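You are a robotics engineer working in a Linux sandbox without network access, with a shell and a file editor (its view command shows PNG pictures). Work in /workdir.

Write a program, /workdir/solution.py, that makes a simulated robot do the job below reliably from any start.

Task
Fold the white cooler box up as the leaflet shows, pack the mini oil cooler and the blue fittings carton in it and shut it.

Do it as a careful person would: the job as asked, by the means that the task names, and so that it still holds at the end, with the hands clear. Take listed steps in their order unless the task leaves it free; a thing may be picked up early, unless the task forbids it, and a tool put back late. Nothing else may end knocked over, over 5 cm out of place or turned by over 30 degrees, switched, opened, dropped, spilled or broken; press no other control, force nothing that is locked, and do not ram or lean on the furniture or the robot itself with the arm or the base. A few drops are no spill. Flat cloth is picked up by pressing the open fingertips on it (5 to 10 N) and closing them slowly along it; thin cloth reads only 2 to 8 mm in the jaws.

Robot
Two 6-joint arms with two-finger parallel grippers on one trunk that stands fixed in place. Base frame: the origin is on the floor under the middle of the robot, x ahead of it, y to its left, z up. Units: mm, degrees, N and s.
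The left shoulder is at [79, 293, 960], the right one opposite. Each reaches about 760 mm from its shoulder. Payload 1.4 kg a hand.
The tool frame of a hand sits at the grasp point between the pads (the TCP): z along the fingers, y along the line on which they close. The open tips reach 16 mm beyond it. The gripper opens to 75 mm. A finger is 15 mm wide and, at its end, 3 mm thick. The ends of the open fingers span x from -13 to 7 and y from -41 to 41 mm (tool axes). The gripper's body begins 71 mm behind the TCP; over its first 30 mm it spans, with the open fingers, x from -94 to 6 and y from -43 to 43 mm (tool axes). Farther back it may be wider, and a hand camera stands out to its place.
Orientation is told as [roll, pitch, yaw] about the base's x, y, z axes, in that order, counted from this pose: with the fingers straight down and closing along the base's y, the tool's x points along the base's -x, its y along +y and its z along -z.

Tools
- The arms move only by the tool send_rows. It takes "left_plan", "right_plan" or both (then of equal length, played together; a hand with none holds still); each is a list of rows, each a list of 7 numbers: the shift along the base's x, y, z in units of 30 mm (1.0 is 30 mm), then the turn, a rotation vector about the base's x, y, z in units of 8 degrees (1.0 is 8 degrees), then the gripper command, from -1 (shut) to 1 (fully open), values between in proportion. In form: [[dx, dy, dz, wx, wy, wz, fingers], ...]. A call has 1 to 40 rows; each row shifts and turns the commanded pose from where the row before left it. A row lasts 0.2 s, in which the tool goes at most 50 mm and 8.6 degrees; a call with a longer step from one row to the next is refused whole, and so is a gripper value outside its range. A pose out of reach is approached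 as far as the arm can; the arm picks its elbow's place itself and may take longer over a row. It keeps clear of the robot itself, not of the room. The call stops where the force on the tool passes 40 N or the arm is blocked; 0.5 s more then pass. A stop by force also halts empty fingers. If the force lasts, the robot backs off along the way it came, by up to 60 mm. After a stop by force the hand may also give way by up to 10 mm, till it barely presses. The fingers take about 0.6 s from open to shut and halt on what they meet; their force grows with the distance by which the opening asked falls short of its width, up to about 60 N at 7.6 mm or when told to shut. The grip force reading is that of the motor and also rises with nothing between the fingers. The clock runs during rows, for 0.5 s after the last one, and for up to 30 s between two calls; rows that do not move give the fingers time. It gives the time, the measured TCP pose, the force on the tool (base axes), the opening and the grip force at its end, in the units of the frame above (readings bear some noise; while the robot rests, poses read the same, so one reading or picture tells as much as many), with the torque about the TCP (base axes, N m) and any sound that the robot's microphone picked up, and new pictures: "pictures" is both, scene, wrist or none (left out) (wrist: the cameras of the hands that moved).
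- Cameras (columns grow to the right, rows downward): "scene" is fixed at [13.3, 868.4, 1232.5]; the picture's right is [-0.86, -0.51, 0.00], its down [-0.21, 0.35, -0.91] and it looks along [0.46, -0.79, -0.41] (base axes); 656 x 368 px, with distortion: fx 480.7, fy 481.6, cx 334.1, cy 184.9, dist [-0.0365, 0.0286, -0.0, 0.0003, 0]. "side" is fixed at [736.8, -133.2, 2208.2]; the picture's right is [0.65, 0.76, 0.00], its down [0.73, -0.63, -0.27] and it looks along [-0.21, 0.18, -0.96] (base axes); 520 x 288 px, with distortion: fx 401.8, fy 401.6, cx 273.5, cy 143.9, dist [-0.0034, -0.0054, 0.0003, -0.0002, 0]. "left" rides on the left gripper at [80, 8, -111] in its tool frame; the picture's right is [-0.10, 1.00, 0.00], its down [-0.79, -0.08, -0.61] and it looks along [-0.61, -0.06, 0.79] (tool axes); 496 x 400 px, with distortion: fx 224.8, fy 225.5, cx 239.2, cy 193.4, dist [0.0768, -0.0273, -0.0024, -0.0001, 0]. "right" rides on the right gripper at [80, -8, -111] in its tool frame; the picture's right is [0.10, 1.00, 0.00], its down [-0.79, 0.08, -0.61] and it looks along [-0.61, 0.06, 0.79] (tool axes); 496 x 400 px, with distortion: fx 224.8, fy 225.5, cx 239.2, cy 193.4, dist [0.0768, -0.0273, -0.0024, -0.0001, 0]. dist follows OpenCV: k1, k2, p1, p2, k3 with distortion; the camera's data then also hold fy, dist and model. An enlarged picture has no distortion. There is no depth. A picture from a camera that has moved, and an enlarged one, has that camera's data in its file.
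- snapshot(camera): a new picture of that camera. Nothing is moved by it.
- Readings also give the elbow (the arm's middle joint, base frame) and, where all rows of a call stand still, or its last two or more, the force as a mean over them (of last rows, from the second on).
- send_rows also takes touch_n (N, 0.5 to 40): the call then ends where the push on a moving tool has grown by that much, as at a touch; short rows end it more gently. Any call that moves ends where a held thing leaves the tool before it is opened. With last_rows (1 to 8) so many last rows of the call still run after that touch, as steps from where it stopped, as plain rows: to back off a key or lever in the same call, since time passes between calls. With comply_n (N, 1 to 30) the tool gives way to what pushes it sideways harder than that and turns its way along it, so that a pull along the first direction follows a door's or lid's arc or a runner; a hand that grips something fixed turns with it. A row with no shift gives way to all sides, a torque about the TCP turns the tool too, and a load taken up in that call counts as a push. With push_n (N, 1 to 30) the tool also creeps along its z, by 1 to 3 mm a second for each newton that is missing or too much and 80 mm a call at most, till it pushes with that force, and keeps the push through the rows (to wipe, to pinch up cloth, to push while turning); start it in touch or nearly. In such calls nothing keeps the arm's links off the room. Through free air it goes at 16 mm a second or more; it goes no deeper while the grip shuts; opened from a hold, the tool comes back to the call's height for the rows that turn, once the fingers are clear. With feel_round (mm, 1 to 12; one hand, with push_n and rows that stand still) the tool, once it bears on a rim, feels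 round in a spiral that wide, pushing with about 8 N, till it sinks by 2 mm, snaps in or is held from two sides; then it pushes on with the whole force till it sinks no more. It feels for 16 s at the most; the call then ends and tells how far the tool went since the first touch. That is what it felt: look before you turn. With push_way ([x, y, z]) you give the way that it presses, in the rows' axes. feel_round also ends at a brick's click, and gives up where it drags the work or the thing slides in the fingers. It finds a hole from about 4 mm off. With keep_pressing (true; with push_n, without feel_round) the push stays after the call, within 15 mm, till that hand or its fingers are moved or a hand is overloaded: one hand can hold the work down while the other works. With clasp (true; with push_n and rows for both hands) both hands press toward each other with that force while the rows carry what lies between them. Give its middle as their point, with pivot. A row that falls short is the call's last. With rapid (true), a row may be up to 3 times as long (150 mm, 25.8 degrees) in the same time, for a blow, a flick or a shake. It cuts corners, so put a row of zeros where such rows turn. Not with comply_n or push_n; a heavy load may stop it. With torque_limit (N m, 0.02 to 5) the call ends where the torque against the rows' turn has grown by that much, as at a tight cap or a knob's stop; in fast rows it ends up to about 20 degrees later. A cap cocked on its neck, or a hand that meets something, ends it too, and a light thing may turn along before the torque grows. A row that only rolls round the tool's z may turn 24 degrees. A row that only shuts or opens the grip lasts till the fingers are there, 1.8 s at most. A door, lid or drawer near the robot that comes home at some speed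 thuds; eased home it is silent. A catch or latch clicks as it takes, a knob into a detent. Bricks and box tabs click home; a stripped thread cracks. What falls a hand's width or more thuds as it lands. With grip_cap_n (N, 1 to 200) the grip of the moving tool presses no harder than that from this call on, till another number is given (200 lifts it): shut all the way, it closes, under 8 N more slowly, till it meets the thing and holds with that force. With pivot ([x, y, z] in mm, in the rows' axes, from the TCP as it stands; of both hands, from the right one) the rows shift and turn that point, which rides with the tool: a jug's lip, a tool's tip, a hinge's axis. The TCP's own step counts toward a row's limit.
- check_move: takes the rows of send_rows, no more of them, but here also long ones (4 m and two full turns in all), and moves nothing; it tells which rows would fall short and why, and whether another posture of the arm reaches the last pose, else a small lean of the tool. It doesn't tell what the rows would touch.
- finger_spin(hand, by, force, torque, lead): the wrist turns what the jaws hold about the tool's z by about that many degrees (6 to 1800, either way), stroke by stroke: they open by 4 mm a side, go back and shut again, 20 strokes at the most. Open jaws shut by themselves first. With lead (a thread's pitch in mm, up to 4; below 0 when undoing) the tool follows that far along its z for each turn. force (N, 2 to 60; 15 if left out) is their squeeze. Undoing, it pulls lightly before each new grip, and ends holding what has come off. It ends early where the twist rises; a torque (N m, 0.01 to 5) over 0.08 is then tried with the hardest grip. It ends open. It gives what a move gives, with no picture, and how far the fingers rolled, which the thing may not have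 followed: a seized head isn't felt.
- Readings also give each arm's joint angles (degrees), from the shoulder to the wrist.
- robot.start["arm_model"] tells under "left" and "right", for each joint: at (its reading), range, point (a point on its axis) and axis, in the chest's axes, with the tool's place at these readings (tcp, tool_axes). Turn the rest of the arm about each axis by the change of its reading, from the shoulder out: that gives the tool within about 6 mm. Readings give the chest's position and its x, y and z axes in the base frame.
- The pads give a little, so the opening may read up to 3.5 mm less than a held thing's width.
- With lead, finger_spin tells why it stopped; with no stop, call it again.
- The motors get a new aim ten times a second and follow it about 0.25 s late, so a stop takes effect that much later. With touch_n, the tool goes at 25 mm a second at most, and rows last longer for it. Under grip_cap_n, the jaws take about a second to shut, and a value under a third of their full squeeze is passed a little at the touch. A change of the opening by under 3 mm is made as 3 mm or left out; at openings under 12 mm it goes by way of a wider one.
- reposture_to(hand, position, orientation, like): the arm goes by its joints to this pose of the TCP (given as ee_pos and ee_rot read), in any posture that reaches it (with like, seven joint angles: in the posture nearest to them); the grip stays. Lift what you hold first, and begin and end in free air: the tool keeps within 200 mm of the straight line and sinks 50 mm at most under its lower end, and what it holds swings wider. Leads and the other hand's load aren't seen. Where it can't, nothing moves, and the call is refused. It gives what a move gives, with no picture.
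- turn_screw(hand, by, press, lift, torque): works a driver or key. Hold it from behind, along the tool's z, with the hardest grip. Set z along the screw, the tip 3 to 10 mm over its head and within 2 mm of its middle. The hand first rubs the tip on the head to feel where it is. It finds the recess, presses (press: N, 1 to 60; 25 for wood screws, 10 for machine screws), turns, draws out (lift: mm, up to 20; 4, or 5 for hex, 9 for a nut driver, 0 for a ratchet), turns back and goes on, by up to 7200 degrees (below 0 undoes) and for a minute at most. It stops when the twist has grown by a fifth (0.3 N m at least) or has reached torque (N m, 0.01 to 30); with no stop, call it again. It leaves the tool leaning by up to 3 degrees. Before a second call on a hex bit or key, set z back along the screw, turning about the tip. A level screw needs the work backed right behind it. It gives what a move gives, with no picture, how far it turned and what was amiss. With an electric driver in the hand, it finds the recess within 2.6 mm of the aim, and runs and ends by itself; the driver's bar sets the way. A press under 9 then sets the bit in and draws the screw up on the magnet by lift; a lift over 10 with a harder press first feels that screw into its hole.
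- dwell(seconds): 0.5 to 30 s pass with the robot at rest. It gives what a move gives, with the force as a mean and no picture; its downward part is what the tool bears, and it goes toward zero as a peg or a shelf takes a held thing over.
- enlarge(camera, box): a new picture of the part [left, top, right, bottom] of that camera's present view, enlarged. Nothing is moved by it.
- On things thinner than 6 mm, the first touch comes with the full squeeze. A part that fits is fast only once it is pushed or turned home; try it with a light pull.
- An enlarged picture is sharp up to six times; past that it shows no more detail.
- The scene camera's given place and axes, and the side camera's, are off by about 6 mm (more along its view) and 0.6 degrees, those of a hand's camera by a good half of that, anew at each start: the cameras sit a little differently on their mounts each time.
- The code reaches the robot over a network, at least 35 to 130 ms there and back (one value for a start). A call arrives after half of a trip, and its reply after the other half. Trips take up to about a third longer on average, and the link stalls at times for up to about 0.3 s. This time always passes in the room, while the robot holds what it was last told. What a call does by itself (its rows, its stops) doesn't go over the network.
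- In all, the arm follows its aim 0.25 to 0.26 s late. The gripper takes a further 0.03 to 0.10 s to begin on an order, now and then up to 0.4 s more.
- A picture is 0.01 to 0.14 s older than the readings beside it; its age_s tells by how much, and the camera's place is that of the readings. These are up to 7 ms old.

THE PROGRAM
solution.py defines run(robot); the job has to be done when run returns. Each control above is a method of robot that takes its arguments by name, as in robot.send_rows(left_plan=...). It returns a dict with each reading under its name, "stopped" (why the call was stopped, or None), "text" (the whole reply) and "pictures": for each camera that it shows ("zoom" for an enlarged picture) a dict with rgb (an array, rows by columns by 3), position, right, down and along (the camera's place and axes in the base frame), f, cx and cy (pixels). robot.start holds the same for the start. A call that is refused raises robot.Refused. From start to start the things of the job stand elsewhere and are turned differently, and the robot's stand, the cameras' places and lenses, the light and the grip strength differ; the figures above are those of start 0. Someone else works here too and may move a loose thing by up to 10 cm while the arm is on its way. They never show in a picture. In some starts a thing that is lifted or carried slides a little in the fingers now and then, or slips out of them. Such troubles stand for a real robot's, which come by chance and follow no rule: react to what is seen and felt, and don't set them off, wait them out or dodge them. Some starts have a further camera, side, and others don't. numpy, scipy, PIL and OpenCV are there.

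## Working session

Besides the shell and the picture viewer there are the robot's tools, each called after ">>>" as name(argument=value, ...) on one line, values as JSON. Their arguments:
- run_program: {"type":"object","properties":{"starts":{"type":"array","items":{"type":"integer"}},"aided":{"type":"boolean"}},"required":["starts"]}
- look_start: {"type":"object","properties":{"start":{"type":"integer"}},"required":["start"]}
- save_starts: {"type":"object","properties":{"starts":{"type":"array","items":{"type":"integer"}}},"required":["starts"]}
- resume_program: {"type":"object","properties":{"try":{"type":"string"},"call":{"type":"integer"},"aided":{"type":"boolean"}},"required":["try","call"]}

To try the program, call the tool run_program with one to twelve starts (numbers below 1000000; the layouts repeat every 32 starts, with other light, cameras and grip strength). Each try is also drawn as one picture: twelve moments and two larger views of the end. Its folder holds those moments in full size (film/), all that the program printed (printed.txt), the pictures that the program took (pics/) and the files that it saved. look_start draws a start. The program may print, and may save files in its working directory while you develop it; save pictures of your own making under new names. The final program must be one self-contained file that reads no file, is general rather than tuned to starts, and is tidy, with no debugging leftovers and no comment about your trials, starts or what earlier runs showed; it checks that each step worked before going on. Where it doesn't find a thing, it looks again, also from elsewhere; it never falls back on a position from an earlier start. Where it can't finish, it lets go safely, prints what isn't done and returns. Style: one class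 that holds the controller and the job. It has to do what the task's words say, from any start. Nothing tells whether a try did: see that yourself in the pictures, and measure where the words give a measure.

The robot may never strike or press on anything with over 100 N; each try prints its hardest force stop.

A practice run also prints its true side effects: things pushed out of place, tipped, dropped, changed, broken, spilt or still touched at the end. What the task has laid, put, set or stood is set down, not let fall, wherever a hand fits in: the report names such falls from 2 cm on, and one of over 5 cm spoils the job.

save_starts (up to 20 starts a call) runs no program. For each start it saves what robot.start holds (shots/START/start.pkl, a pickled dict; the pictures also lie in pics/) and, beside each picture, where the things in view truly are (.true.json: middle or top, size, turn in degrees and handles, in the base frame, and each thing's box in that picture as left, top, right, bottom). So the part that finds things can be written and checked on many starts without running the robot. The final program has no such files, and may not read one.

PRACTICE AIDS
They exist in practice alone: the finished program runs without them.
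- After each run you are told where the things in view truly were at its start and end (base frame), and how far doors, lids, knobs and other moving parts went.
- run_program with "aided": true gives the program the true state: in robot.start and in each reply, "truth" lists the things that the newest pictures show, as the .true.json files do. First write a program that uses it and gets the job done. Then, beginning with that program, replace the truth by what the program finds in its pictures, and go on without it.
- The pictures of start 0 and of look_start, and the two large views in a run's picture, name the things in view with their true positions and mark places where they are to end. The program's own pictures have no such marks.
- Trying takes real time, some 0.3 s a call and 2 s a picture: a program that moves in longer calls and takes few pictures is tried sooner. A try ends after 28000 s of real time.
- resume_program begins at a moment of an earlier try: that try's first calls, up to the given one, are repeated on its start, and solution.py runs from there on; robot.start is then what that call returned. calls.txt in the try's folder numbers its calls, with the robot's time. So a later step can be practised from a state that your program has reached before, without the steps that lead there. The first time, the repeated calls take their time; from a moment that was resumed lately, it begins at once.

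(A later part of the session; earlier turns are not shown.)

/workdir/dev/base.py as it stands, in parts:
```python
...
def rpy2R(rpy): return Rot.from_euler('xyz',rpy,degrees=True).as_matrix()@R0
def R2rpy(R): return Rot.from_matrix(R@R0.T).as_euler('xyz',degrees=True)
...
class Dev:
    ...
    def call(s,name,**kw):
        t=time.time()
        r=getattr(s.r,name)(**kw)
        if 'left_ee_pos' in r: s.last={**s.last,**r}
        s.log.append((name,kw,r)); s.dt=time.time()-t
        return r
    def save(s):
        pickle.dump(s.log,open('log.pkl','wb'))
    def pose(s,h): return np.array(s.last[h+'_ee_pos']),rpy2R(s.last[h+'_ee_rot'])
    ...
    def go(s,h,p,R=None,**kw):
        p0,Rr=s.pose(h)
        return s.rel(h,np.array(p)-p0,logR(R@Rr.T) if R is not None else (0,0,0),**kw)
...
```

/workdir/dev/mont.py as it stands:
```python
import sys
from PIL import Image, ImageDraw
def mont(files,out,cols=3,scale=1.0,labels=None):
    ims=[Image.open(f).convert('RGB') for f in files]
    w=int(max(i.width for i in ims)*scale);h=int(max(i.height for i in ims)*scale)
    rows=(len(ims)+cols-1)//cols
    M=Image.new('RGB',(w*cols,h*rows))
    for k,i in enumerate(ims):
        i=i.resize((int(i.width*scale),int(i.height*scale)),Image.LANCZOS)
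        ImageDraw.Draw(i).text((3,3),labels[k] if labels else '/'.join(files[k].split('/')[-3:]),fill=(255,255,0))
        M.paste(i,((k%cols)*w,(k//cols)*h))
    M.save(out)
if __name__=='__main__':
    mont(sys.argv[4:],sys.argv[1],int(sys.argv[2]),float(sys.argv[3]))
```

```bash
cd /workdir; ls runs/004_start0 runs/004_start0/pics | tr '\n' ' '; cut -c1-420 runs/004_start0/printed.txt | grep -v '^left_\|^right_\|^chest'
```

```text
runs/004_start0: calls.txt film film.png log.pkl pics printed.txt solution.py  runs/004_start0/pics: 000_left.json 000_left.png 000_right.json 000_right.png 000_scene.json 000_scene.png 000_side.json 000_side.png 040_left.json 040_left.png 042_left.json 042_left.png 044_left.json 044_left.png 047_left.json 047_left.png 049_left.json 049_left.png 052_left.json 052_left.png 056_right.json 056_right.png 056_scene.json 056_scene.png 057_left.json 057_left.png /workdir/runs/004_start0 True 2
1 l t=1.2 (1.0s) [353.6, 177.0, 953.8] [-0.3, -0.3, 0.0] F [0.0, 0.3, -0.3] w 75.0 
time: 1.2
left joints allow a turn about the tool's z of: [140.0, -100.0]
['stopped', 'text', 'time', 'left_ee_pos', 'left_ee_rot', 'left_wrist_force', 'left_mean force', 'left_moment', 'left_width', 'left_grip_force', 'left_joint angles', 'left_elbow', 'right_ee_pos', 'right_ee_rot', 'right_wrist_force', 'right_mean force', 'right_moment', 'right_width', 'right_grip_force', 'right_joint angles', 'right_elbow', "left joints allow a turn about the tool's z of", 'chest position', 'chest axes
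2 l t=2.0 (0.8s) [353.6, 177.0, 953.8] [-0.3, -0.3, 0.0] F [-0.4, 0.3, 0.5] w 75.0 
3 l t=2.8 (0.8s) [353.6, 177.0, 953.8] [-0.3, -0.3, 0.0] F [-0.1, 0.3, -0.5] w 75.0 
4 l t=3.6 (0.7s) [382.0, 176.5, 953.7] [-0.4, -0.8, 0.0] F [-2.8, 0.7, 0.0] w 75.0 
5 l t=4.4 (0.7s) [382.9, 176.3, 954.2] [-0.5, -1.0, 0.0] F [-1.6, 0.3, -0.1] w 75.0 
6 l t=5.2 (0.7s) [354.5, 180.6, 950.9] [0.0, 0.5, 0.0] F [2.2, -0.4, 0.2] w 75.0 
7 l t=6.0 (1.4s) [381.5, 175.1, 955.9] [-0.5, -0.9, -0.1] F [-2.9, 0.9, -1.3] w 75.0 
8 l t=6.8 (0.8s) [382.1, 175.4, 955.6] [-0.5, -0.9, -0.1] F [-1.6, 0.9, -0.3] w 75.0 
9 l t=7.6 (0.8s) [354.7, 181.4, 948.8] [0.0, 0.5, 0.0] F [2.2, -0.3, 0.0] w 75.0 
10 l t=8.4 (0.6s) [354.4, 181.0, 948.7] [0.0, 0.6, 0.0] F [-0.8, -0.2, -0.3] w 75.0 
11 l t=9.2 (0.6s) [355.3, 180.6, 949.6] [0.0, 0.4, 0.0] F [-0.6, 0.3, -0.7] w 75.0 
12 l t=10.0 (0.7s) [358.0, 179.7, 952.2] [-0.3, -0.2, 0.0] F [-0.4, 0.8, -0.9] w 75.0 
13 l t=10.8 (0.7s) [361.3, 178.8, 955.1] [-0.5, -0.8, 0.0] F [-0.7, 0.2, 0.1] w 75.0 
14 l t=11.6 (1.2s) [363.3, 178.1, 955.2] [-0.5, -0.9, 0.0] F [-2.0, 1.3, -0.7] w 75.0 
15 l t=12.4 (0.7s) [365.2, 178.1, 955.2] [-0.5, -0.9, 0.1] F [-1.9, 1.1, -0.4] w 75.0 
16 l t=13.2 (0.6s) [365.6, 178.3, 955.3] [-0.5, -1.0, 0.1] F [-0.9, -0.3, -0.6] w 75.0 
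17 l t=14.0 (0.6s) [365.9, 178.8, 955.3] [-0.5, -1.0, 0.1] F [-0.4, 0.2, -0.8] w 75.0 
18 l t=14.8 (0.6s) [366.2, 181.5, 955.4] [-0.4, -0.8, 0.1] F [0.0, 0.5, -0.8] w 75.0 
19 l t=15.6 (0.6s) [366.2, 182.2, 955.3] [-0.4, -0.8, 0.1] F [-0.4, 1.3, -0.1] w 75.0 
20 l t=16.4 (0.6s) [367.1, 183.7, 955.5] [-0.5, -0.9, 0.1] F [0.4, 0.0, 0.9] w 75.0 
21 l t=17.2 (1.2s) [367.6, 185.7, 955.4] [-0.4, -0.8, 0.1] F [0.2, 0.5, 0.4] w 75.0 
22 l t=18.0 (0.6s) [366.0, 187.0, 954.0] [-0.3, -0.5, 0.1] F [1.5, -0.4, 0.1] w 75.0 
23 l t=18.8 (0.6s) [365.0, 187.7, 952.0] [-0.2, -0.2, 0.1] F [0.0, -1.1, 0.9] w 75.0 
24 l t=19.6 (0.7s) [365.9, 187.2, 951.4] [-0.3, -0.5, 0.1] F [0.6, 0.0, 0.6] w 75.0 
25 l t=20.4 (0.7s) [364.9, 188.0, 948.5] [-0.2, -0.2, 0.1] F [0.0, 0.0, 0.1] w 75.0 
26 l t=21.3 (0.6s) [365.5, 187.9, 946.5] [-0.3, -0.4, 0.1] F [1.0, -1.0, 1.1] w 75.0 
27 l t=22.1 (0.6s) [365.5, 187.8, 944.9] [-0.3, -0.4, 0.1] F [0.5, -1.0, 0.4] w 75.0 
28 l t=22.9 (1.1s) [365.4, 187.9, 945.0] [-0.3, -0.4, 0.1] F [0.6, -0.5, 0.3] w 75.0 
29 l t=23.7 (0.6s) [365.1, 187.8, 945.1] [-0.3, -0.3, 0.0] F [-2.7, 1.2, -1.9] w 75.0 
30 l t=24.5 (0.6s) [364.8, 187.7, 945.8] [-0.3, -0.3, 0.0] F [0.4, -0.1, -0.9] w 75.0 
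31 l t=25.3 (0.6s) [364.8, 187.5, 947.0] [-0.2, -0.2, 0.0] F [-2.1, 1.5, -0.9] w 75.0 
32 l t=26.1 (0.6s) [365.6, 187.9, 950.0] [-0.3, -0.3, 0.1] F [-0.3, 0.4, -0.6] w 75.0 
33 l t=26.9 (0.6s) [365.6, 187.4, 951.4] [-0.3, -0.4, 0.0] F [-1.7, 0.7, -2.1] w 75.0 
34 l t=27.9 (0.9s) [394.5, 184.9, 968.5] [0.2, 6.0, 0.1] F [-2.3, 0.9, -1.3] w 75.0 
35 l t=28.7 (2.3s) [395.0, 185.2, 968.5] [0.2, 5.9, 0.1] F [-1.5, -0.5, -0.3] w 75.0 
36 l t=29.5 (0.7s) [395.0, 184.6, 966.1] [0.1, 6.2, -0.2] F [-0.9, 1.2, 0.7] w 75.0 
37 l t=30.3 (1.9s) [395.6, 182.5, 962.0] [0.1, 6.8, -0.9] F [-1.4, 0.9, -0.6] w 75.0 
38 l t=31.1 (0.9s) [398.7, 187.2, 956.9] [0.0, 7.6, -2.3] F [-2.1, -0.9, -0.8] w 75.0 
39 l t=31.9 (1.8s) [403.0, 192.9, 950.9] [0.1, 8.2, -2.7] F [-0.2, -0.7, 0.0] w 75.0 
40 l t=33.3 (1.5s) [418.8, 198.1, 855.1] [-0.5, 1.3, -1.0] F [0.3, 0.2, 0.4] w 75.0 
41 l t=34.1 (2.1s) [420.6, 200.3, 859.0] [0.0, 0.1, 0.0] F [2.6, -1.5, 0.7] w 75.0 
42 l t=36.9 (2.9s) [421.8, 206.6, 859.1] [-0.2, -0.3, -68.8] F [3.3, 0.0, -1.0] w 75.0 
43 l t=37.9 (1.8s) [419.3, 198.8, 860.0] [-0.1, -0.2, -70.0] F [-1.0, 0.5, 0.1] w 75.0 
44 l t=42.3 (3.6s) [417.5, 196.9, 860.5] [1.4, 0.1, 58.8] F [1.4, -0.4, -0.6] w 75.0 
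45 l t=43.1 (2.3s) [419.6, 200.0, 860.4] [0.1, -0.4, 59.8] F [2.2, -0.7, 0.1] w 75.0 
time: 43.1
left joints allow a turn about the tool's z of: [200.0, -40.0]
{'stopped': None, 'text': "left hand would fall short: row 2 (row 2: the arm can't take that pose from this posture; short by 446.0 mm and 0.0 degrees; no clear posture reaches the last pose from here)", 'left hand would fall short': "row 2 (row 2: the arm can't take that pose from this posture; short by 446.0 mm and 0.0 degrees; no clear posture reaches the last pose from here)", 'truth': [{'name': 'white cooler box
47 l t=48.3 (3.7s) [336.8, 200.4, 1000.6] [-0.8, -0.3, -88.7] F [1.0, 0.4, -0.1] w 75.0 
48 r t=51.7 (4.6s) [331.8, -38.7, 903.0] [1.0, -0.4, 0.2] F [-0.9, -1.9, -1.1] w 75.0 
```

```bash
cd /workdir; python3 - <<'EOF'
import pickle
L=pickle.load(open('runs/004_start0/log.pkl','rb'))
for i in (34,36,40): print({k:v for k,v in L[i][2].items() if k not in('truth','pictures') and not k.startswith('right') and not k.startswith('chest')})
EOF
cd runs/004_start0/pics; python3 ../../../dev/mont.py /workdir/dev/m1.png 3 1 047_left.png 049_left.png 052_left.png 056_right.png 056_scene.png 057_left.png
```

```text
{'stopped': None, 'text': "time: 27.9\nleft_ee_pos: [394.5, 184.9, 968.5]\nleft_ee_rot: [0.2, 6.0, 0.1]\nleft_wrist_force: [-2.3, 0.9, -1.3]\nleft_moment: [0.03, -0.03, 0.0]\nleft_width: 75.0\nleft_grip_force: 0.0\nleft_joint angles: [16.3, 34.3, 0.0, 63.9, 87.7, 88.5, 16.3]\nleft_elbow: [222.0, 253.0, 1178.2]\nleft hand out of reach, approached as far as the arm can: row 2 (row 2: joint 4 at its end (1 is at the shoulder); short by 16.0 mm and 3.0 degrees)\nright_ee_pos: [281.1, -435.1, 950.7]\nright_ee_rot: [-0.2, 1.0, -0.1]\nright_wrist_force: [0.1, 0.5, -0.1]\nright_moment: [0.05, 0.03, 0.0]\nright_width: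 75.0\nright_grip_force: 0.2\nright_joint angles: [-26.7, 6.8, 0.0, 104.3, 69.8, 90.6, -26.5]\nright_elbow: [106.0, -323.1, 1222.0]\nleft joints allow a turn about the tool's z of: [140.0, -100.0]\nchest position: [0.1, 0.0, 959.8]\nchest axes: [[1.0, 0.0, 0.0], [0.0, 1.0, 0.0], [0.0, 0.0, 1.0]]", 'time': 27.9, 'left_ee_pos': [394.5, 184.9, 968.5], 'left_ee_rot': [0.2, 6.0, 0.1], 'left_wrist_force': [-2.3, 0.9, -1.3], 'left_moment': [0.03, -0.03, 0.0], 'left_width': 75.0, 'left_grip_force': 0.0, 'left_joint angles': [16.3, 34.3, 0.0, 63.9, 87.7, 88.5, 16.3], 'left_elbow': [222.0, 253.0, 1178.2], 'left hand out of reach, approached as far as the arm can': 'row 2 (row 2: joint 4 at its end (1 is at the shoulder); short by 16.0 mm and 3.0 degrees)', "left joints allow a turn about the tool's z of": [140.0, -100.0]}
{'stopped': None, 'text': "time: 29.5\nleft_ee_pos: [395.0, 184.6, 966.1]\nleft_ee_rot: [0.1, 6.2, -0.2]\nleft_wrist_force: [-0.9, 1.2, 0.7]\nleft_moment: [0.02, 0.0, -0.01]\nleft_width: 75.0\nleft_grip_force: 0.0\nleft_joint angles: [16.3, 34.6, 0.0, 63.9, 87.5, 88.4, 16.0]\nleft_elbow: [223.1, 251.9, 1177.1]\nleft hand out of reach, approached as far as the arm can: row 1 (row 1: joint 4 at its end (1 is at the shoulder); short by 24.0 mm and 6.0 degrees)\nright_ee_pos: [281.1, -435.1, 950.7]\nright_ee_rot: [-0.2, 1.0, -0.1]\nright_wrist_force: [-1.1, 0.6, 0.0]\nright_moment: [0.02, -0.01, 0.01]\nright_width: 75.0\nright_grip_force: 0.1\nright_joint angles: [-26.7, 6.8, 0.0, 104.3, 69.8, 90.6, -26.5]\nright_elbow: [106.0, -323.1, 1222.0]\nleft joints allow a turn about the tool's z of: [140.0, -100.0]\nchest position: [0.1, 0.0, 959.8]\nchest axes: [[1.0, 0.0, 0.0], [0.0, 1.0, 0.0], [0.0, 0.0, 1.0]]", 'time': 29.5, 'left_ee_pos': [395.0, 184.6, 966.1], 'left_ee_rot':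 [0.1, 6.2, -0.2], 'left_wrist_force': [-0.9, 1.2, 0.7], 'left_moment': [0.02, 0.0, -0.01], 'left_width': 75.0, 'left_grip_force': 0.0, 'left_joint angles': [16.3, 34.6, 0.0, 63.9, 87.5, 88.4, 16.0], 'left_elbow': [223.1, 251.9, 1177.1], 'left hand out of reach, approached as far as the arm can': 'row 1 (row 1: joint 4 at its end (1 is at the shoulder); short by 24.0 mm and 6.0 degrees)', "left joints allow a turn about the tool's z of": [140.0, -100.0]}
{'stopped': None, 'text': "time: 33.3\nleft_ee_pos: [418.8, 198.1, 855.1]\nleft_ee_rot: [-0.5, 1.3, -1.0]\nleft_wrist_force: [0.3, 0.2, 0.4]\nleft_moment: [-0.05, 0.02, -0.02]\nleft_width: 75.0\nleft_grip_force: 0.0\nleft_joint angles: [14.0, 37.3, 0.0, 84.0, 59.9, 89.2, 13.0]\nleft_elbow: [234.1, 257.1, 1170.2]\nright_ee_pos: [281.1, -435.1, 950.7]\nright_ee_rot: [-0.2, 1.0, -0.1]\nright_wrist_force: [0.5, 0.1, 0.4]\nright_moment: [-0.01, 0.05, 0.01]\nright_width: 75.0\nright_grip_force: 0.1\nright_joint angles: [-26.7, 6.8, 0.0, 104.3, 69.8, 90.6, -26.5]\nright_elbow: [106.0, -323.1, 1222.0]\nleft joints allow a turn about the tool's z of: [130.0, -100.0]\nchest position: [0.1, 0.0, 959.8]\nchest axes: [[1.0, 0.0, 0.0], [0.0, 1.0, 0.0], [0.0, 0.0, 1.0]]", 'time': 33.3, 'left_ee_pos': [418.8, 198.1, 855.1], 'left_ee_rot': [-0.5, 1.3, -1.0], 'left_wrist_force': [0.3, 0.2, 0.4], 'left_moment': [-0.05, 0.02, -0.02], 'left_width': 75.0, 'left_grip_force': 0.0, 'left_joint angles': [14.0, 37.3, 0.0, 84.0, 59.9, 89.2, 13.0], 'left_elbow': [234.1, 257.1, 1170.2], "left joints allow a turn about the tool's z of": [130.0, -100.0]}
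```

View /workdir/dev/m1.png

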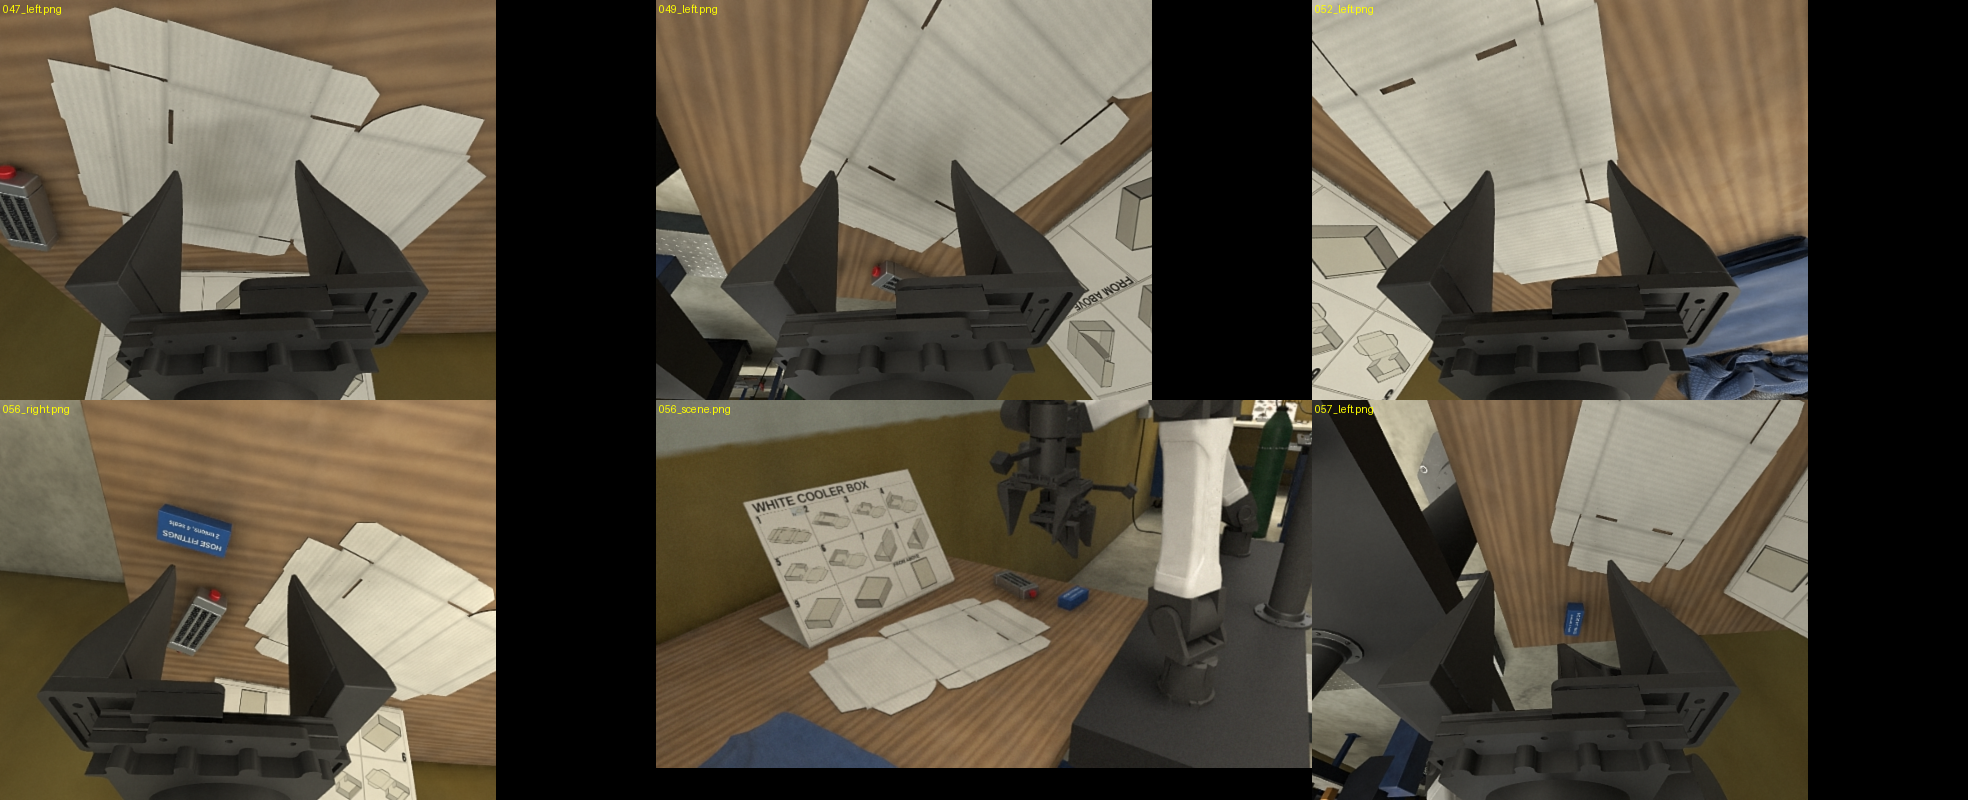

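```bash
cd /workdir
cat > dev/e2.py <<'EOF'
def proj(c,P):
    d=np.array(P)-c['position']; z=d@c['along']
    return c['cx']+c['f']*(d@c['right'])/z, c['cy']+c['f']*(d@c['down'])/z
def run(robot):
    d=Dev(robot)
    try:
        c=robot.start['pictures']['scene']
        P=np.array([400,330,960.])
        ray=P+[0,0,50]-c['position']; ray/=np.linalg.norm(ray)
        z=np.array([0,0,-1.]); z-=ray*(z@ray); z/=np.linalg.norm(z)
        side=np.cross(z,ray)
        for name,x in [('y',side),('x',-ray),('xy',(side-ray)/2**.5)]:
            if name=='y' and x[0]>0: x=-x
            R=np.c_[x,np.cross(z,x),z]; print(name,R2rpy(R))
            for g in (1,-1):
                d.go('left',P,R,g=g,hold=4); 
                p,Rr=d.pose('left')
                u,v=proj(c,p+Rr@[-20,0,-60]); d.call('enlarge',camera='scene',box=[u-160,v-90,u+160,v+90])
                u,v=proj(c,p+Rr@[0,0,-15]); d.call('enlarge',camera='scene',box=[u-55,v-31,u+55,v+31])
        d.go('left',(420,200,900),rpy2R((0,0,0)),g=-1,pictures='wrist')
        d.call('enlarge',camera='left',box=[190,110,290,190])
        d.go('left',(300,550,1000),rpy2R((0,0,0)),g=1)
        c=robot.start['pictures']['side']
        a=np.radians(-20.4); X=np.array([np.cos(a),np.sin(a),0]);Y=np.array([-np.sin(a),np.cos(a),0])
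        for v0 in(-100,50,200):
          for u0 in (-70,70):
            u,v=proj(c,np.array([494,169,743])+X*u0+Y*v0); d.call('enlarge',camera='side',box=[u-56,v-31,u+56,v+31])
        u,v=proj(c,np.array([494,169,743])+Y*55); d.call('enlarge',camera='side',box=[u-100,v-56,u+100,v+56])
    finally: d.save()
EOF
cat dev/base.py dev/e2.py > solution.py
```

```text
(no output)
```

>>> run_program(starts=[0], aided=true)

```text
start 0: the program ran to its end; ended at 19 s after 28 calls; force stops 0; side effects: none; picture: runs/005_start0/film.png
truly, at the start (base frame, mm): white cooler box middle [494.0, 169.0, 741.0], turned -20.0 degrees; mini oil cooler middle [511.0, -96.0, 753.0], turned -24.0 degrees; white cooler box inside top [494.0, 171.0, 743.0], turned -20.0 degrees; blue fittings carton middle [360.0, -95.0, 753.0], turned -100.0 degrees; white cooler box left side middle [387.0, 209.0, 741.0], turned to 0.0 degrees (shut 90.0, open 0.0); white cooler box left front ear middle [353.0, 118.0, 741.0], turned to -0.0 degrees (shut 90.0, open 0.0); white cooler box left back ear middle [419.0, 296.0, 741.0], turned to 0.0 degrees (shut 90.0, open 0.0); white cooler box front wall middle [461.0, 81.0, 741.0], turned to -0.0 degrees (shut 90.0, open 0.0); white cooler box wall top middle [452.0, 56.0, 741.0], turned to -0.0 degrees (shut 90.0, open 0.0); white cooler box inner wall middle [443.0, 33.0, 741.0], turned to 0.0 degrees (shut 90.0, open 0.0); white cooler box back wall middle [526.0, 258.0, 741.0], turned to -0.0 degrees (shut 90.0, open 0.0); white cooler box left lid wing middle [461.0, 380.0, 741.0], turned to 0.0 degrees (shut 90.0, open 0.0); white cooler box right side middle [601.0, 130.0, 741.0], turned to 0.0 degrees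 (shut 90.0, open 0.0); white cooler box right front ear middle [567.0, 39.0, 741.0], turned to -0.0 degrees (shut 90.0, open 0.0); white cooler box lid middle [557.0, 341.0, 741.0], turned to 0.0 degrees (shut 90.0, open 0.0); white cooler box right back ear middle [633.0, 218.0, 741.0], turned to 0.0 degrees (shut 90.0, open 0.0)
truly, at the end (base frame, mm): white cooler box middle [494.0, 169.0, 741.0], turned -20.0 degrees; mini oil cooler middle [511.0, -96.0, 753.0], turned -24.0 degrees; white cooler box inside top [494.0, 171.0, 743.0], turned -20.0 degrees; blue fittings carton middle [360.0, -95.0, 753.0], turned -100.0 degrees; folded blue t-shirt middle [432.0, 666.0, 769.0], turned -89.0 degrees; folded blue t-shirt middle [440.0, 657.0, 749.0], turned -91.0 degrees; white cooler box left lid wing middle [461.0, 380.0, 741.0], turned to 0.0 degrees (shut 90.0, open 0.0); white cooler box left back ear middle [419.0, 296.0, 741.0], turned to 0.0 degrees (shut 90.0, open 0.0); white cooler box lid flap middle [586.0, 420.0, 741.0], turned to 0.0 degrees (shut 90.0, open 0.0); white cooler box lid middle [557.0, 341.0, 741.0], turned to 0.0 degrees (shut 90.0, open 0.0); white cooler box left side middle [387.0, 209.0, 741.0], turned to 0.0 degrees (shut 90.0, open 0.0)
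truly, parts that move: white cooler box left side turns from 90 (shut) to 0 (open) degrees: 0 at the start, 0 to 0 on the way, 0 at the end; white cooler box left front ear turns from 90 (shut) to 0 (open) degrees: -0 at the start, -0 to -0 on the way, -0 at the end; white cooler box left back ear turns from 90 (shut) to 0 (open) degrees: 0 at the start, 0 to 0 on the way, 0 at the end; white cooler box front wall turns from 90 (shut) to 0 (open) degrees: -0 at the start, -0 to -0 on the way, -0 at the end; white cooler box wall top turns from 90 (shut) to 0 (open) degrees: -0 at the start, -0 to -0 on the way, -0 at the end; white cooler box inner wall turns from 90 (shut) to 0 (open) degrees: 0 at the start, 0 to 0 on the way, 0 at the end; white cooler box back wall turns from 90 (shut) to 0 (open) degrees: -0 at the start, -0 to -0 on the way, -0 at the end; white cooler box left lid wing turns from 90 (shut) to 0 (open) degrees: 0 at the start, 0 to 0 on the way, 0 at the end
y [18.6  0.  35.7]
1 l t=1.8 (2.0s) [396.7, 319.0, 959.8] [16.7, -0.1, 33.0] F [-0.9, -0.1, -0.8] w 75.0 
4 l t=3.4 (1.8s) [397.2, 321.6, 959.4] [17.1, -0.2, 33.8] F [-0.1, 0.2, 0.8] w 0.0 
x [  0.   18.6 -54.3]
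7 l t=7.6 (4.2s) [398.2, 333.7, 953.4] [0.0, 19.7, -53.5] F [0.8, -0.3, -0.3] w 75.0 
10 l t=9.4 (2.0s) [399.7, 331.8, 958.1] [0.2, 18.9, -54.4] F [0.0, 0.1, -0.1] w 0.0 
xy [13.4 13.  -7.8]
13 l t=11.3 (2.1s) [399.3, 325.3, 965.4] [9.7, 14.4, -25.3] F [0.9, 0.5, 0.5] w 75.0 
16 l t=12.5 (1.3s) [396.8, 328.2, 962.4] [11.7, 13.5, -16.7] F [0.6, -0.2, 0.3] w 0.0 
19 l t=14.5 (3.3s) [421.3, 205.0, 896.3] [0.6, 0.7, 0.5] F [2.1, -0.3, 0.6] w 0.0 
21 l t=17.8 (3.3s) [299.2, 548.1, 1001.6] [0.3, -0.2, 0.3] F [-1.4, -1.3, -1.0] w 75.0
```

```bash
cd /workdir/runs/005_start0/pics; ls *.png | tr '\n' ' '; python3 ../../../dev/mont.py /workdir/dev/m1.png 3 1 $(ls *zoom.png | head -12);  python3 ../../../dev/mont.py /workdir/dev/m2.png 3 1 $(ls *zoom.png | tail -8) $(ls *left.png | tail -1)
```

```text
000_left.png 000_right.png 000_scene.png 000_side.png 002_zoom.png 003_zoom.png 005_zoom.png 006_zoom.png 009_zoom.png 010_zoom.png 012_zoom.png 013_zoom.png 015_zoom.png 016_zoom.png 018_zoom.png 020_zoom.png 021_left.png 022_zoom.png 025_zoom.png 026_zoom.png 027_zoom.png 028_zoom.png 029_zoom.png 030_zoom.png 031_zoom.png 
```

View /workdir/dev/m1.png

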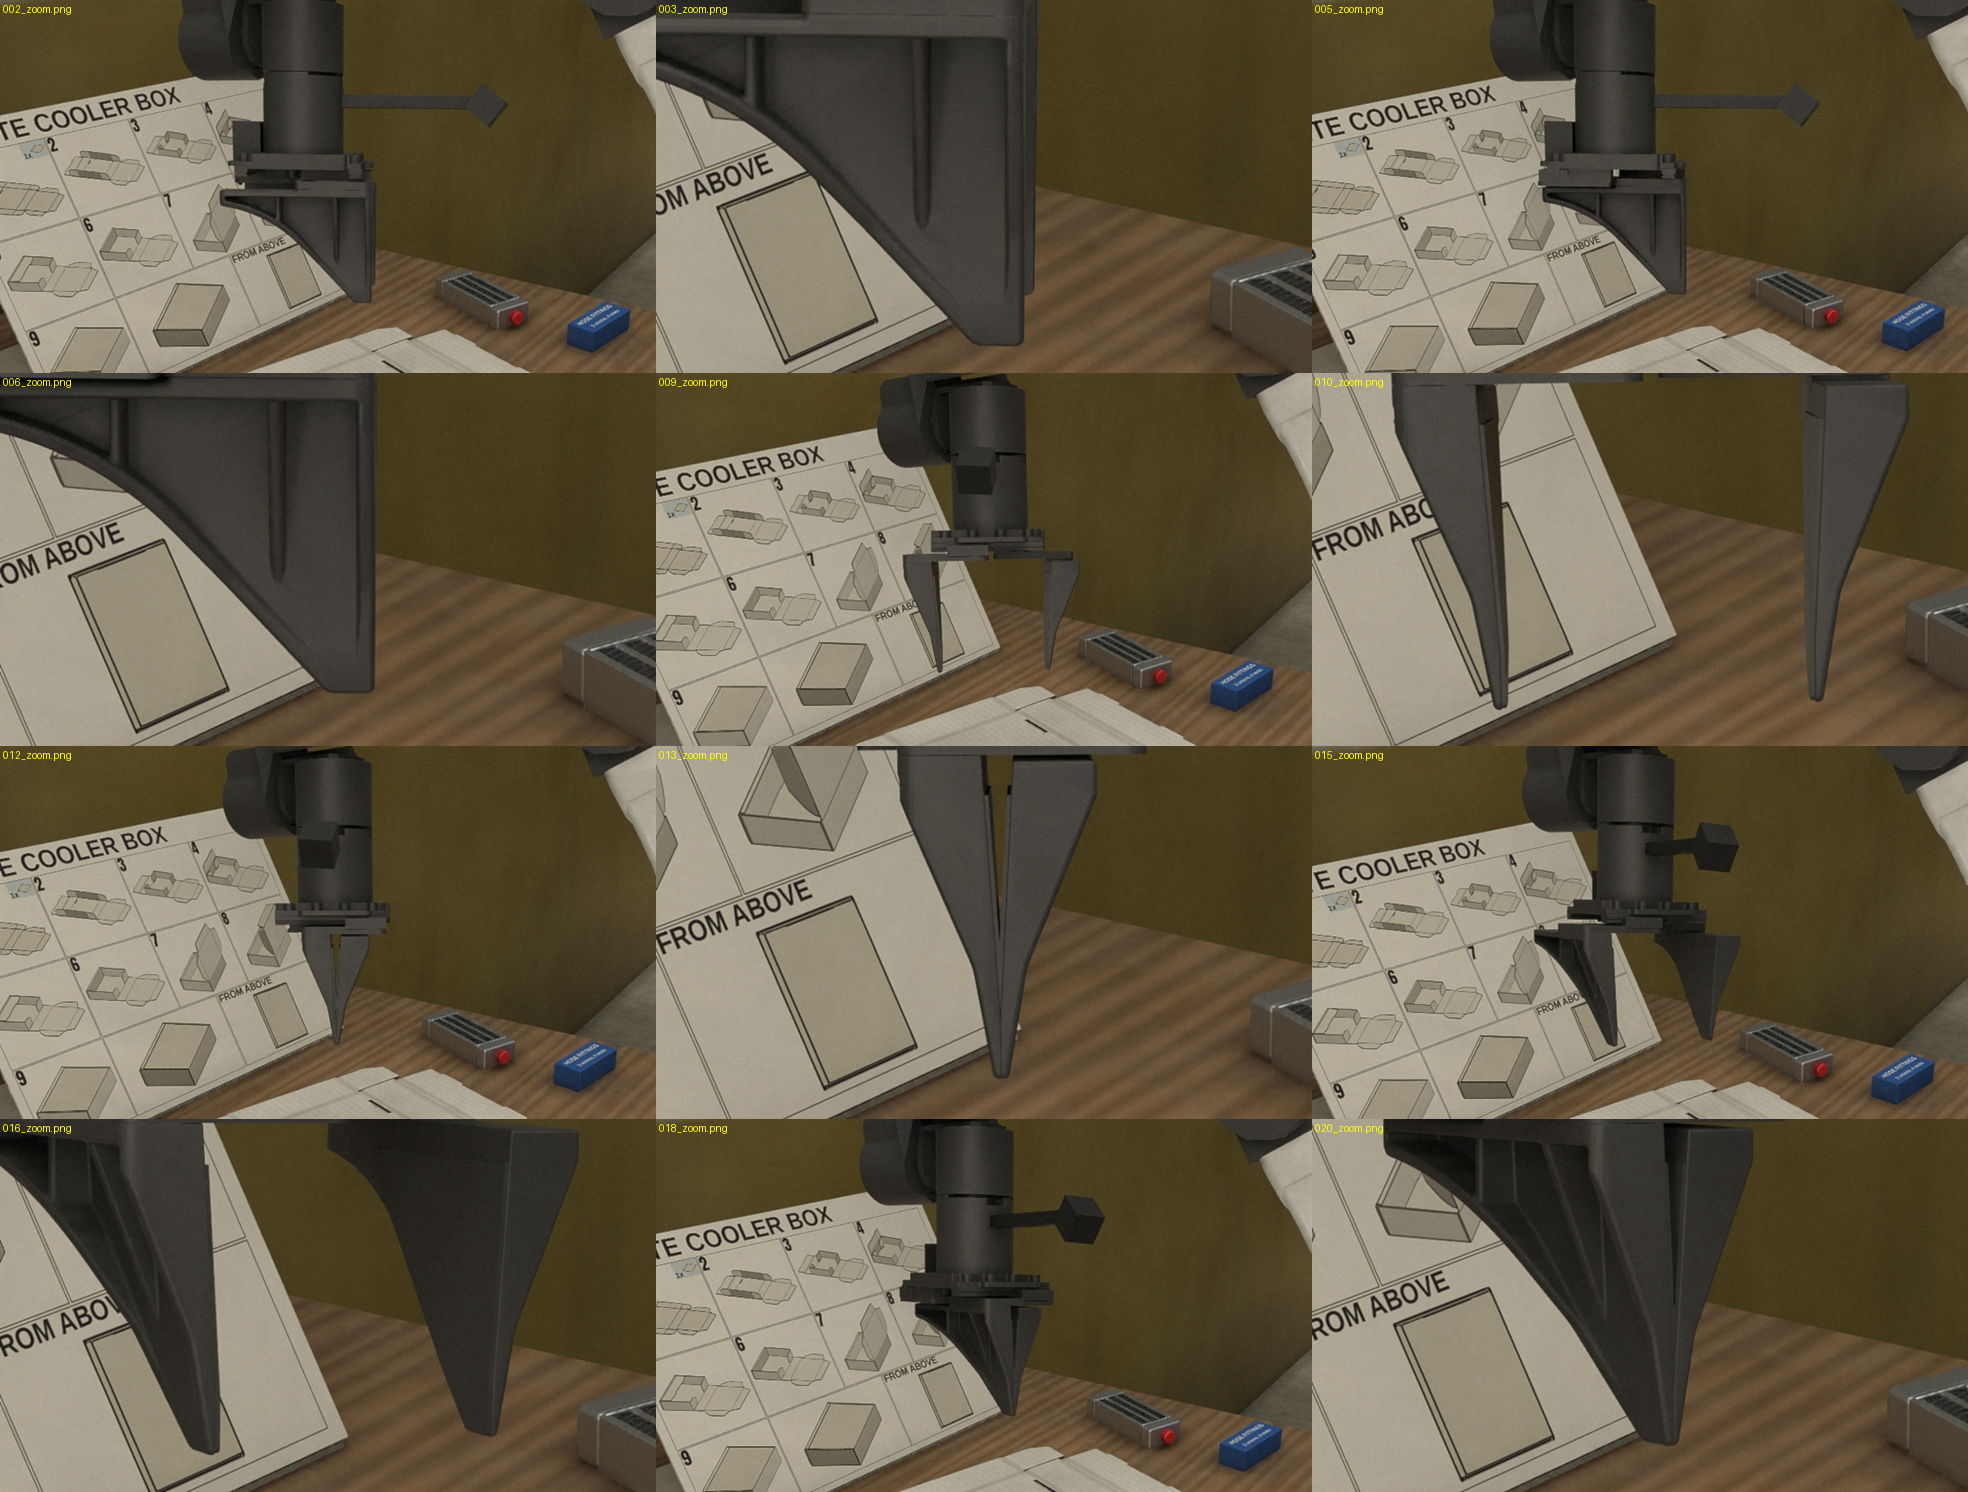

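View /workdir/dev/m2.png

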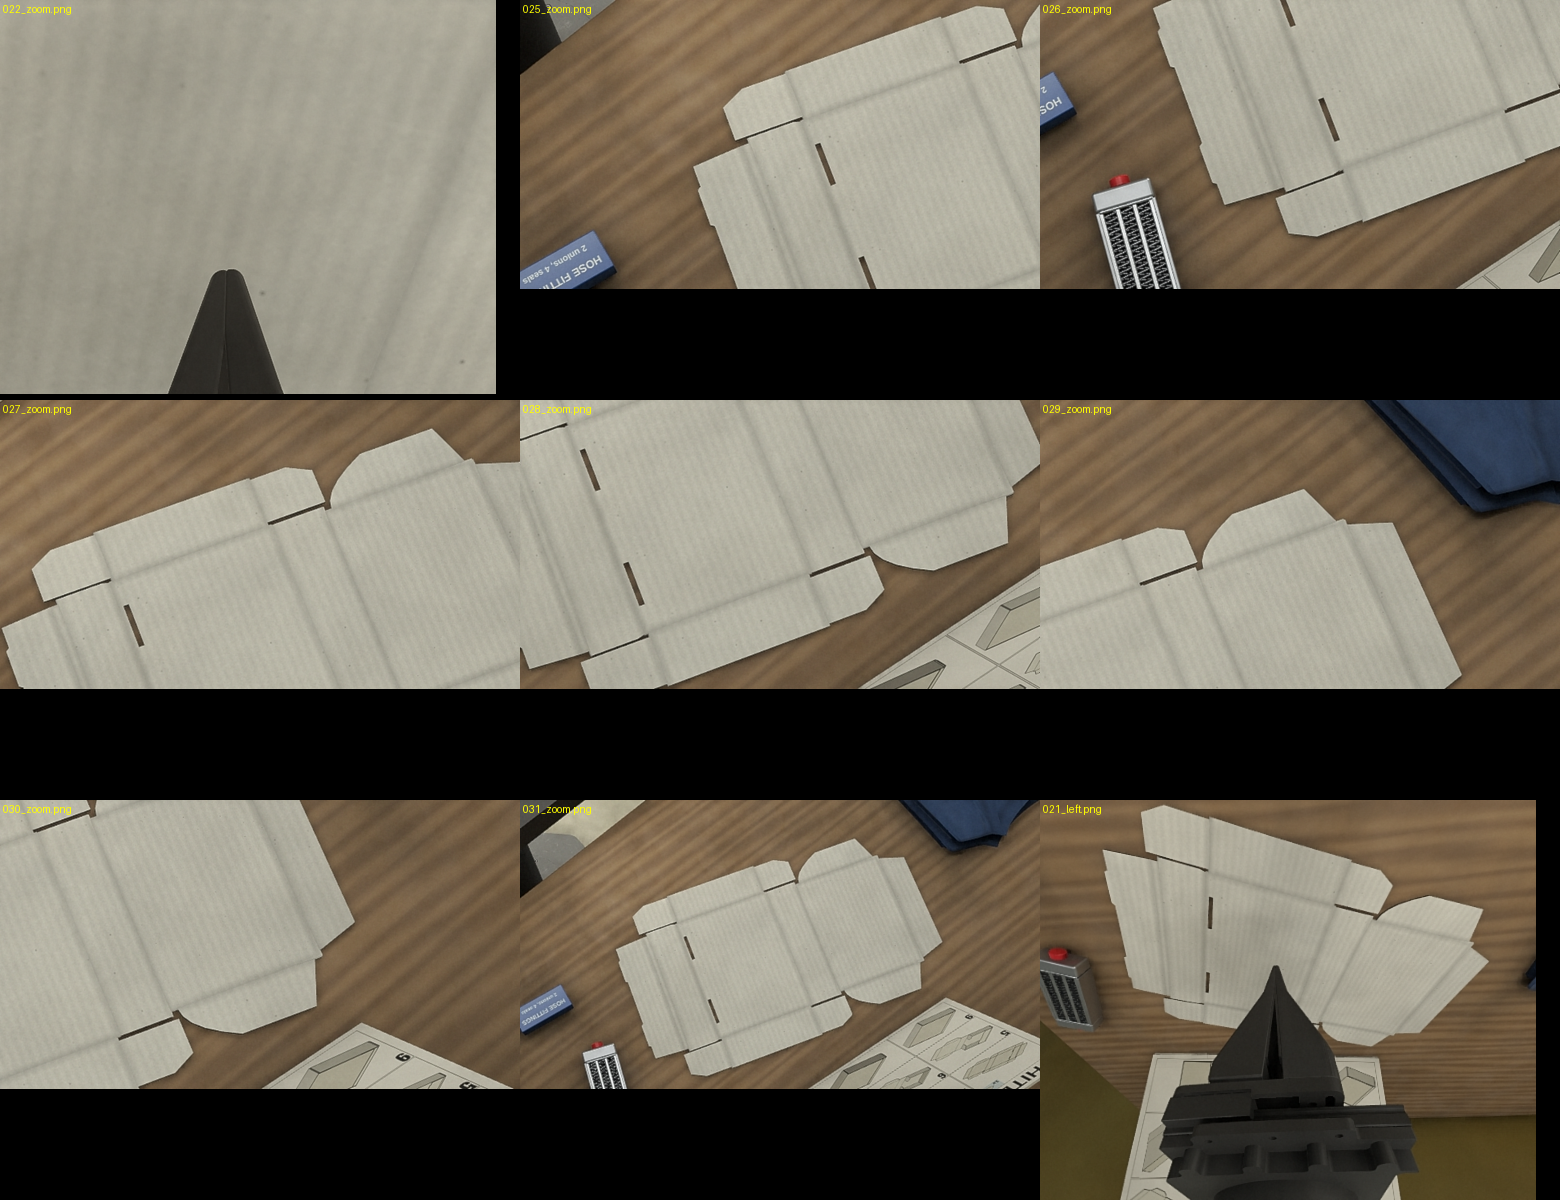

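```bash
cd /workdir; cat > dev/ortho.py <<'EOF'
import pickle,numpy as np,cv2
L=pickle.load(open('runs/005_start0/log.pkl','rb'))
Z=[r['pictures']['zoom'] for n,k,r in L if n=='enlarge' and k['camera']=='side'][:6]
a=np.radians(-20.4); X=np.array([np.cos(a),np.sin(a),0]);Y=np.array([-np.sin(a),np.cos(a),0])
S=4
us=np.arange(-160,160,1/S);vs=np.arange(-190,310,1/S)
V,U=np.meshgrid(vs,us)
P=np.array([494,169,743])+U[...,None]*X+V[...,None]*Y
acc=np.zeros(U.shape+(3,));W=np.zeros(U.shape)
for c in Z:
    d=P-c['position'];z=d@c['along'];x=c['cx']+c['f']*(d@c['right'])/z;y=c['cy']+c['f']*(d@c['down'])/z
    h,w=c['rgb'].shape[:2]
    wt=np.clip(np.minimum(np.minimum(x,w-1-x),np.minimum(y,h-1-y)),0,30)
    acc+=cv2.remap(c['rgb'],x.astype('f4'),y.astype('f4'),cv2.INTER_CUBIC)*wt[...,None];W+=wt
im=(acc/np.maximum(W,1e-6)[...,None]).astype('u1')
cv2.imwrite('dev/ortho.png',im[...,::-1])
f=im.astype(float); ch=cv2.GaussianBlur(f[...,2]/(f[...,0]+1),(0,0),1.0)
g=cv2.GaussianBlur(f.mean(2),(0,0),1.0)
print(g[640,800],g[40,800])
m=(g>135).astype('u1')
cs,hi=cv2.findContours(m,cv2.RETR_CCOMP,cv2.CHAIN_APPROX_NONE)
for c in sorted(cs,key=cv2.contourArea)[::-1][:6]:
    if cv2.contourArea(c)<500: continue
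    p=cv2.approxPolyDP(c,2.5,True)[:,0]
    print(cv2.contourArea(c)/16,[(round(us[j],1),round(vs[i],1)) for i,j in p.tolist()].__repr__().replace('np.float64',''))
EOF
python3 dev/ortho.py | sed 's/((/(/g; s/), (/, /g' | cut -c1-3000
```

```text
177.42698789940786 98.26586739711732
108295.46875 [(-77.2, -172.8), -59.8, -172.8), -57.2, -175.8), -27.0, -175.8), -24.5, -172.8), 35.2, -172.5), 41.0, -172.8), 42.8, -175.2), 44.2, -175.8), 73.5, -175.8), 76.2, -172.8), 93.5, -172.8), 96.5, -138.0), 96.8, -124.2), 101.2, -122.8), 101.2, -83.8), 99.8, -79.0), 100.8, -74.5), 102.8, -74.8), 103.8, -76.0), 103.5, -133.0), 132.8, -133.0), 142.8, -113.2), 142.8, -75.2), 144.8, -74.8), 145.0, 39.5), 144.8, 62.5), 142.8, 63.2), 143.0, 94.8), 132.8, 114.5), 103.8, 114.2), 103.8, 63.0), 100.8, 62.5), 99.8, 65.5), 100.0, 110.8), 95.8, 111.8), 96.5, 117.2), 103.2, 118.8), 108.8, 122.2), 117.8, 131.5), 125.0, 142.8), 132.5, 157.8), 132.5, 222.2), 96.0, 237.0), 95.8, 243.8), 90.2, 244.5), 78.8, 280.0), -61.0, 279.8), -72.5, 244.5), -73.8, 243.5), -77.0, 243.8), -78.8, 242.5), -79.0, 236.5), -115.0, 221.8), -115.0, 156.8), -107.8, 142.5), -100.0, 130.8), -89.2, 120.5), -85.5, 118.2), -79.5, 117.2), -78.5, 112.0), -79.2, 111.0), -82.5, 110.8), -82.5, 65.2), -83.8, 62.2), -85.8, 62.2), -86.5, 63.2), -86.8, 114.2), -115.5, 114.2), -125.8, 94.8), -125.5, 63.2), -127.5, 61.8), -128.0, -74.0), -126.0, -75.8), -126.2, -113.5), -116.0, -133.5), -87.0, -133.2), -86.5, -75.5), -85.5, -74.8), -83.5, -75.5), -83.0, -79.2), -84.5, -83.8), -84.5, -123.0), -80.2, -124.2))]
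195.6875 [(40.0, -73.0), 40.8, -68.8), 76.8, -68.8), 77.5, -69.5), 76.8, -74.0), 41.2, -74.2))]
194.0 [(-60.8, -73.0), -60.8, -69.8), -59.5, -68.8), -24.2, -68.8), -23.2, -69.8), -24.0, -74.0), -60.0, -74.0))]
```

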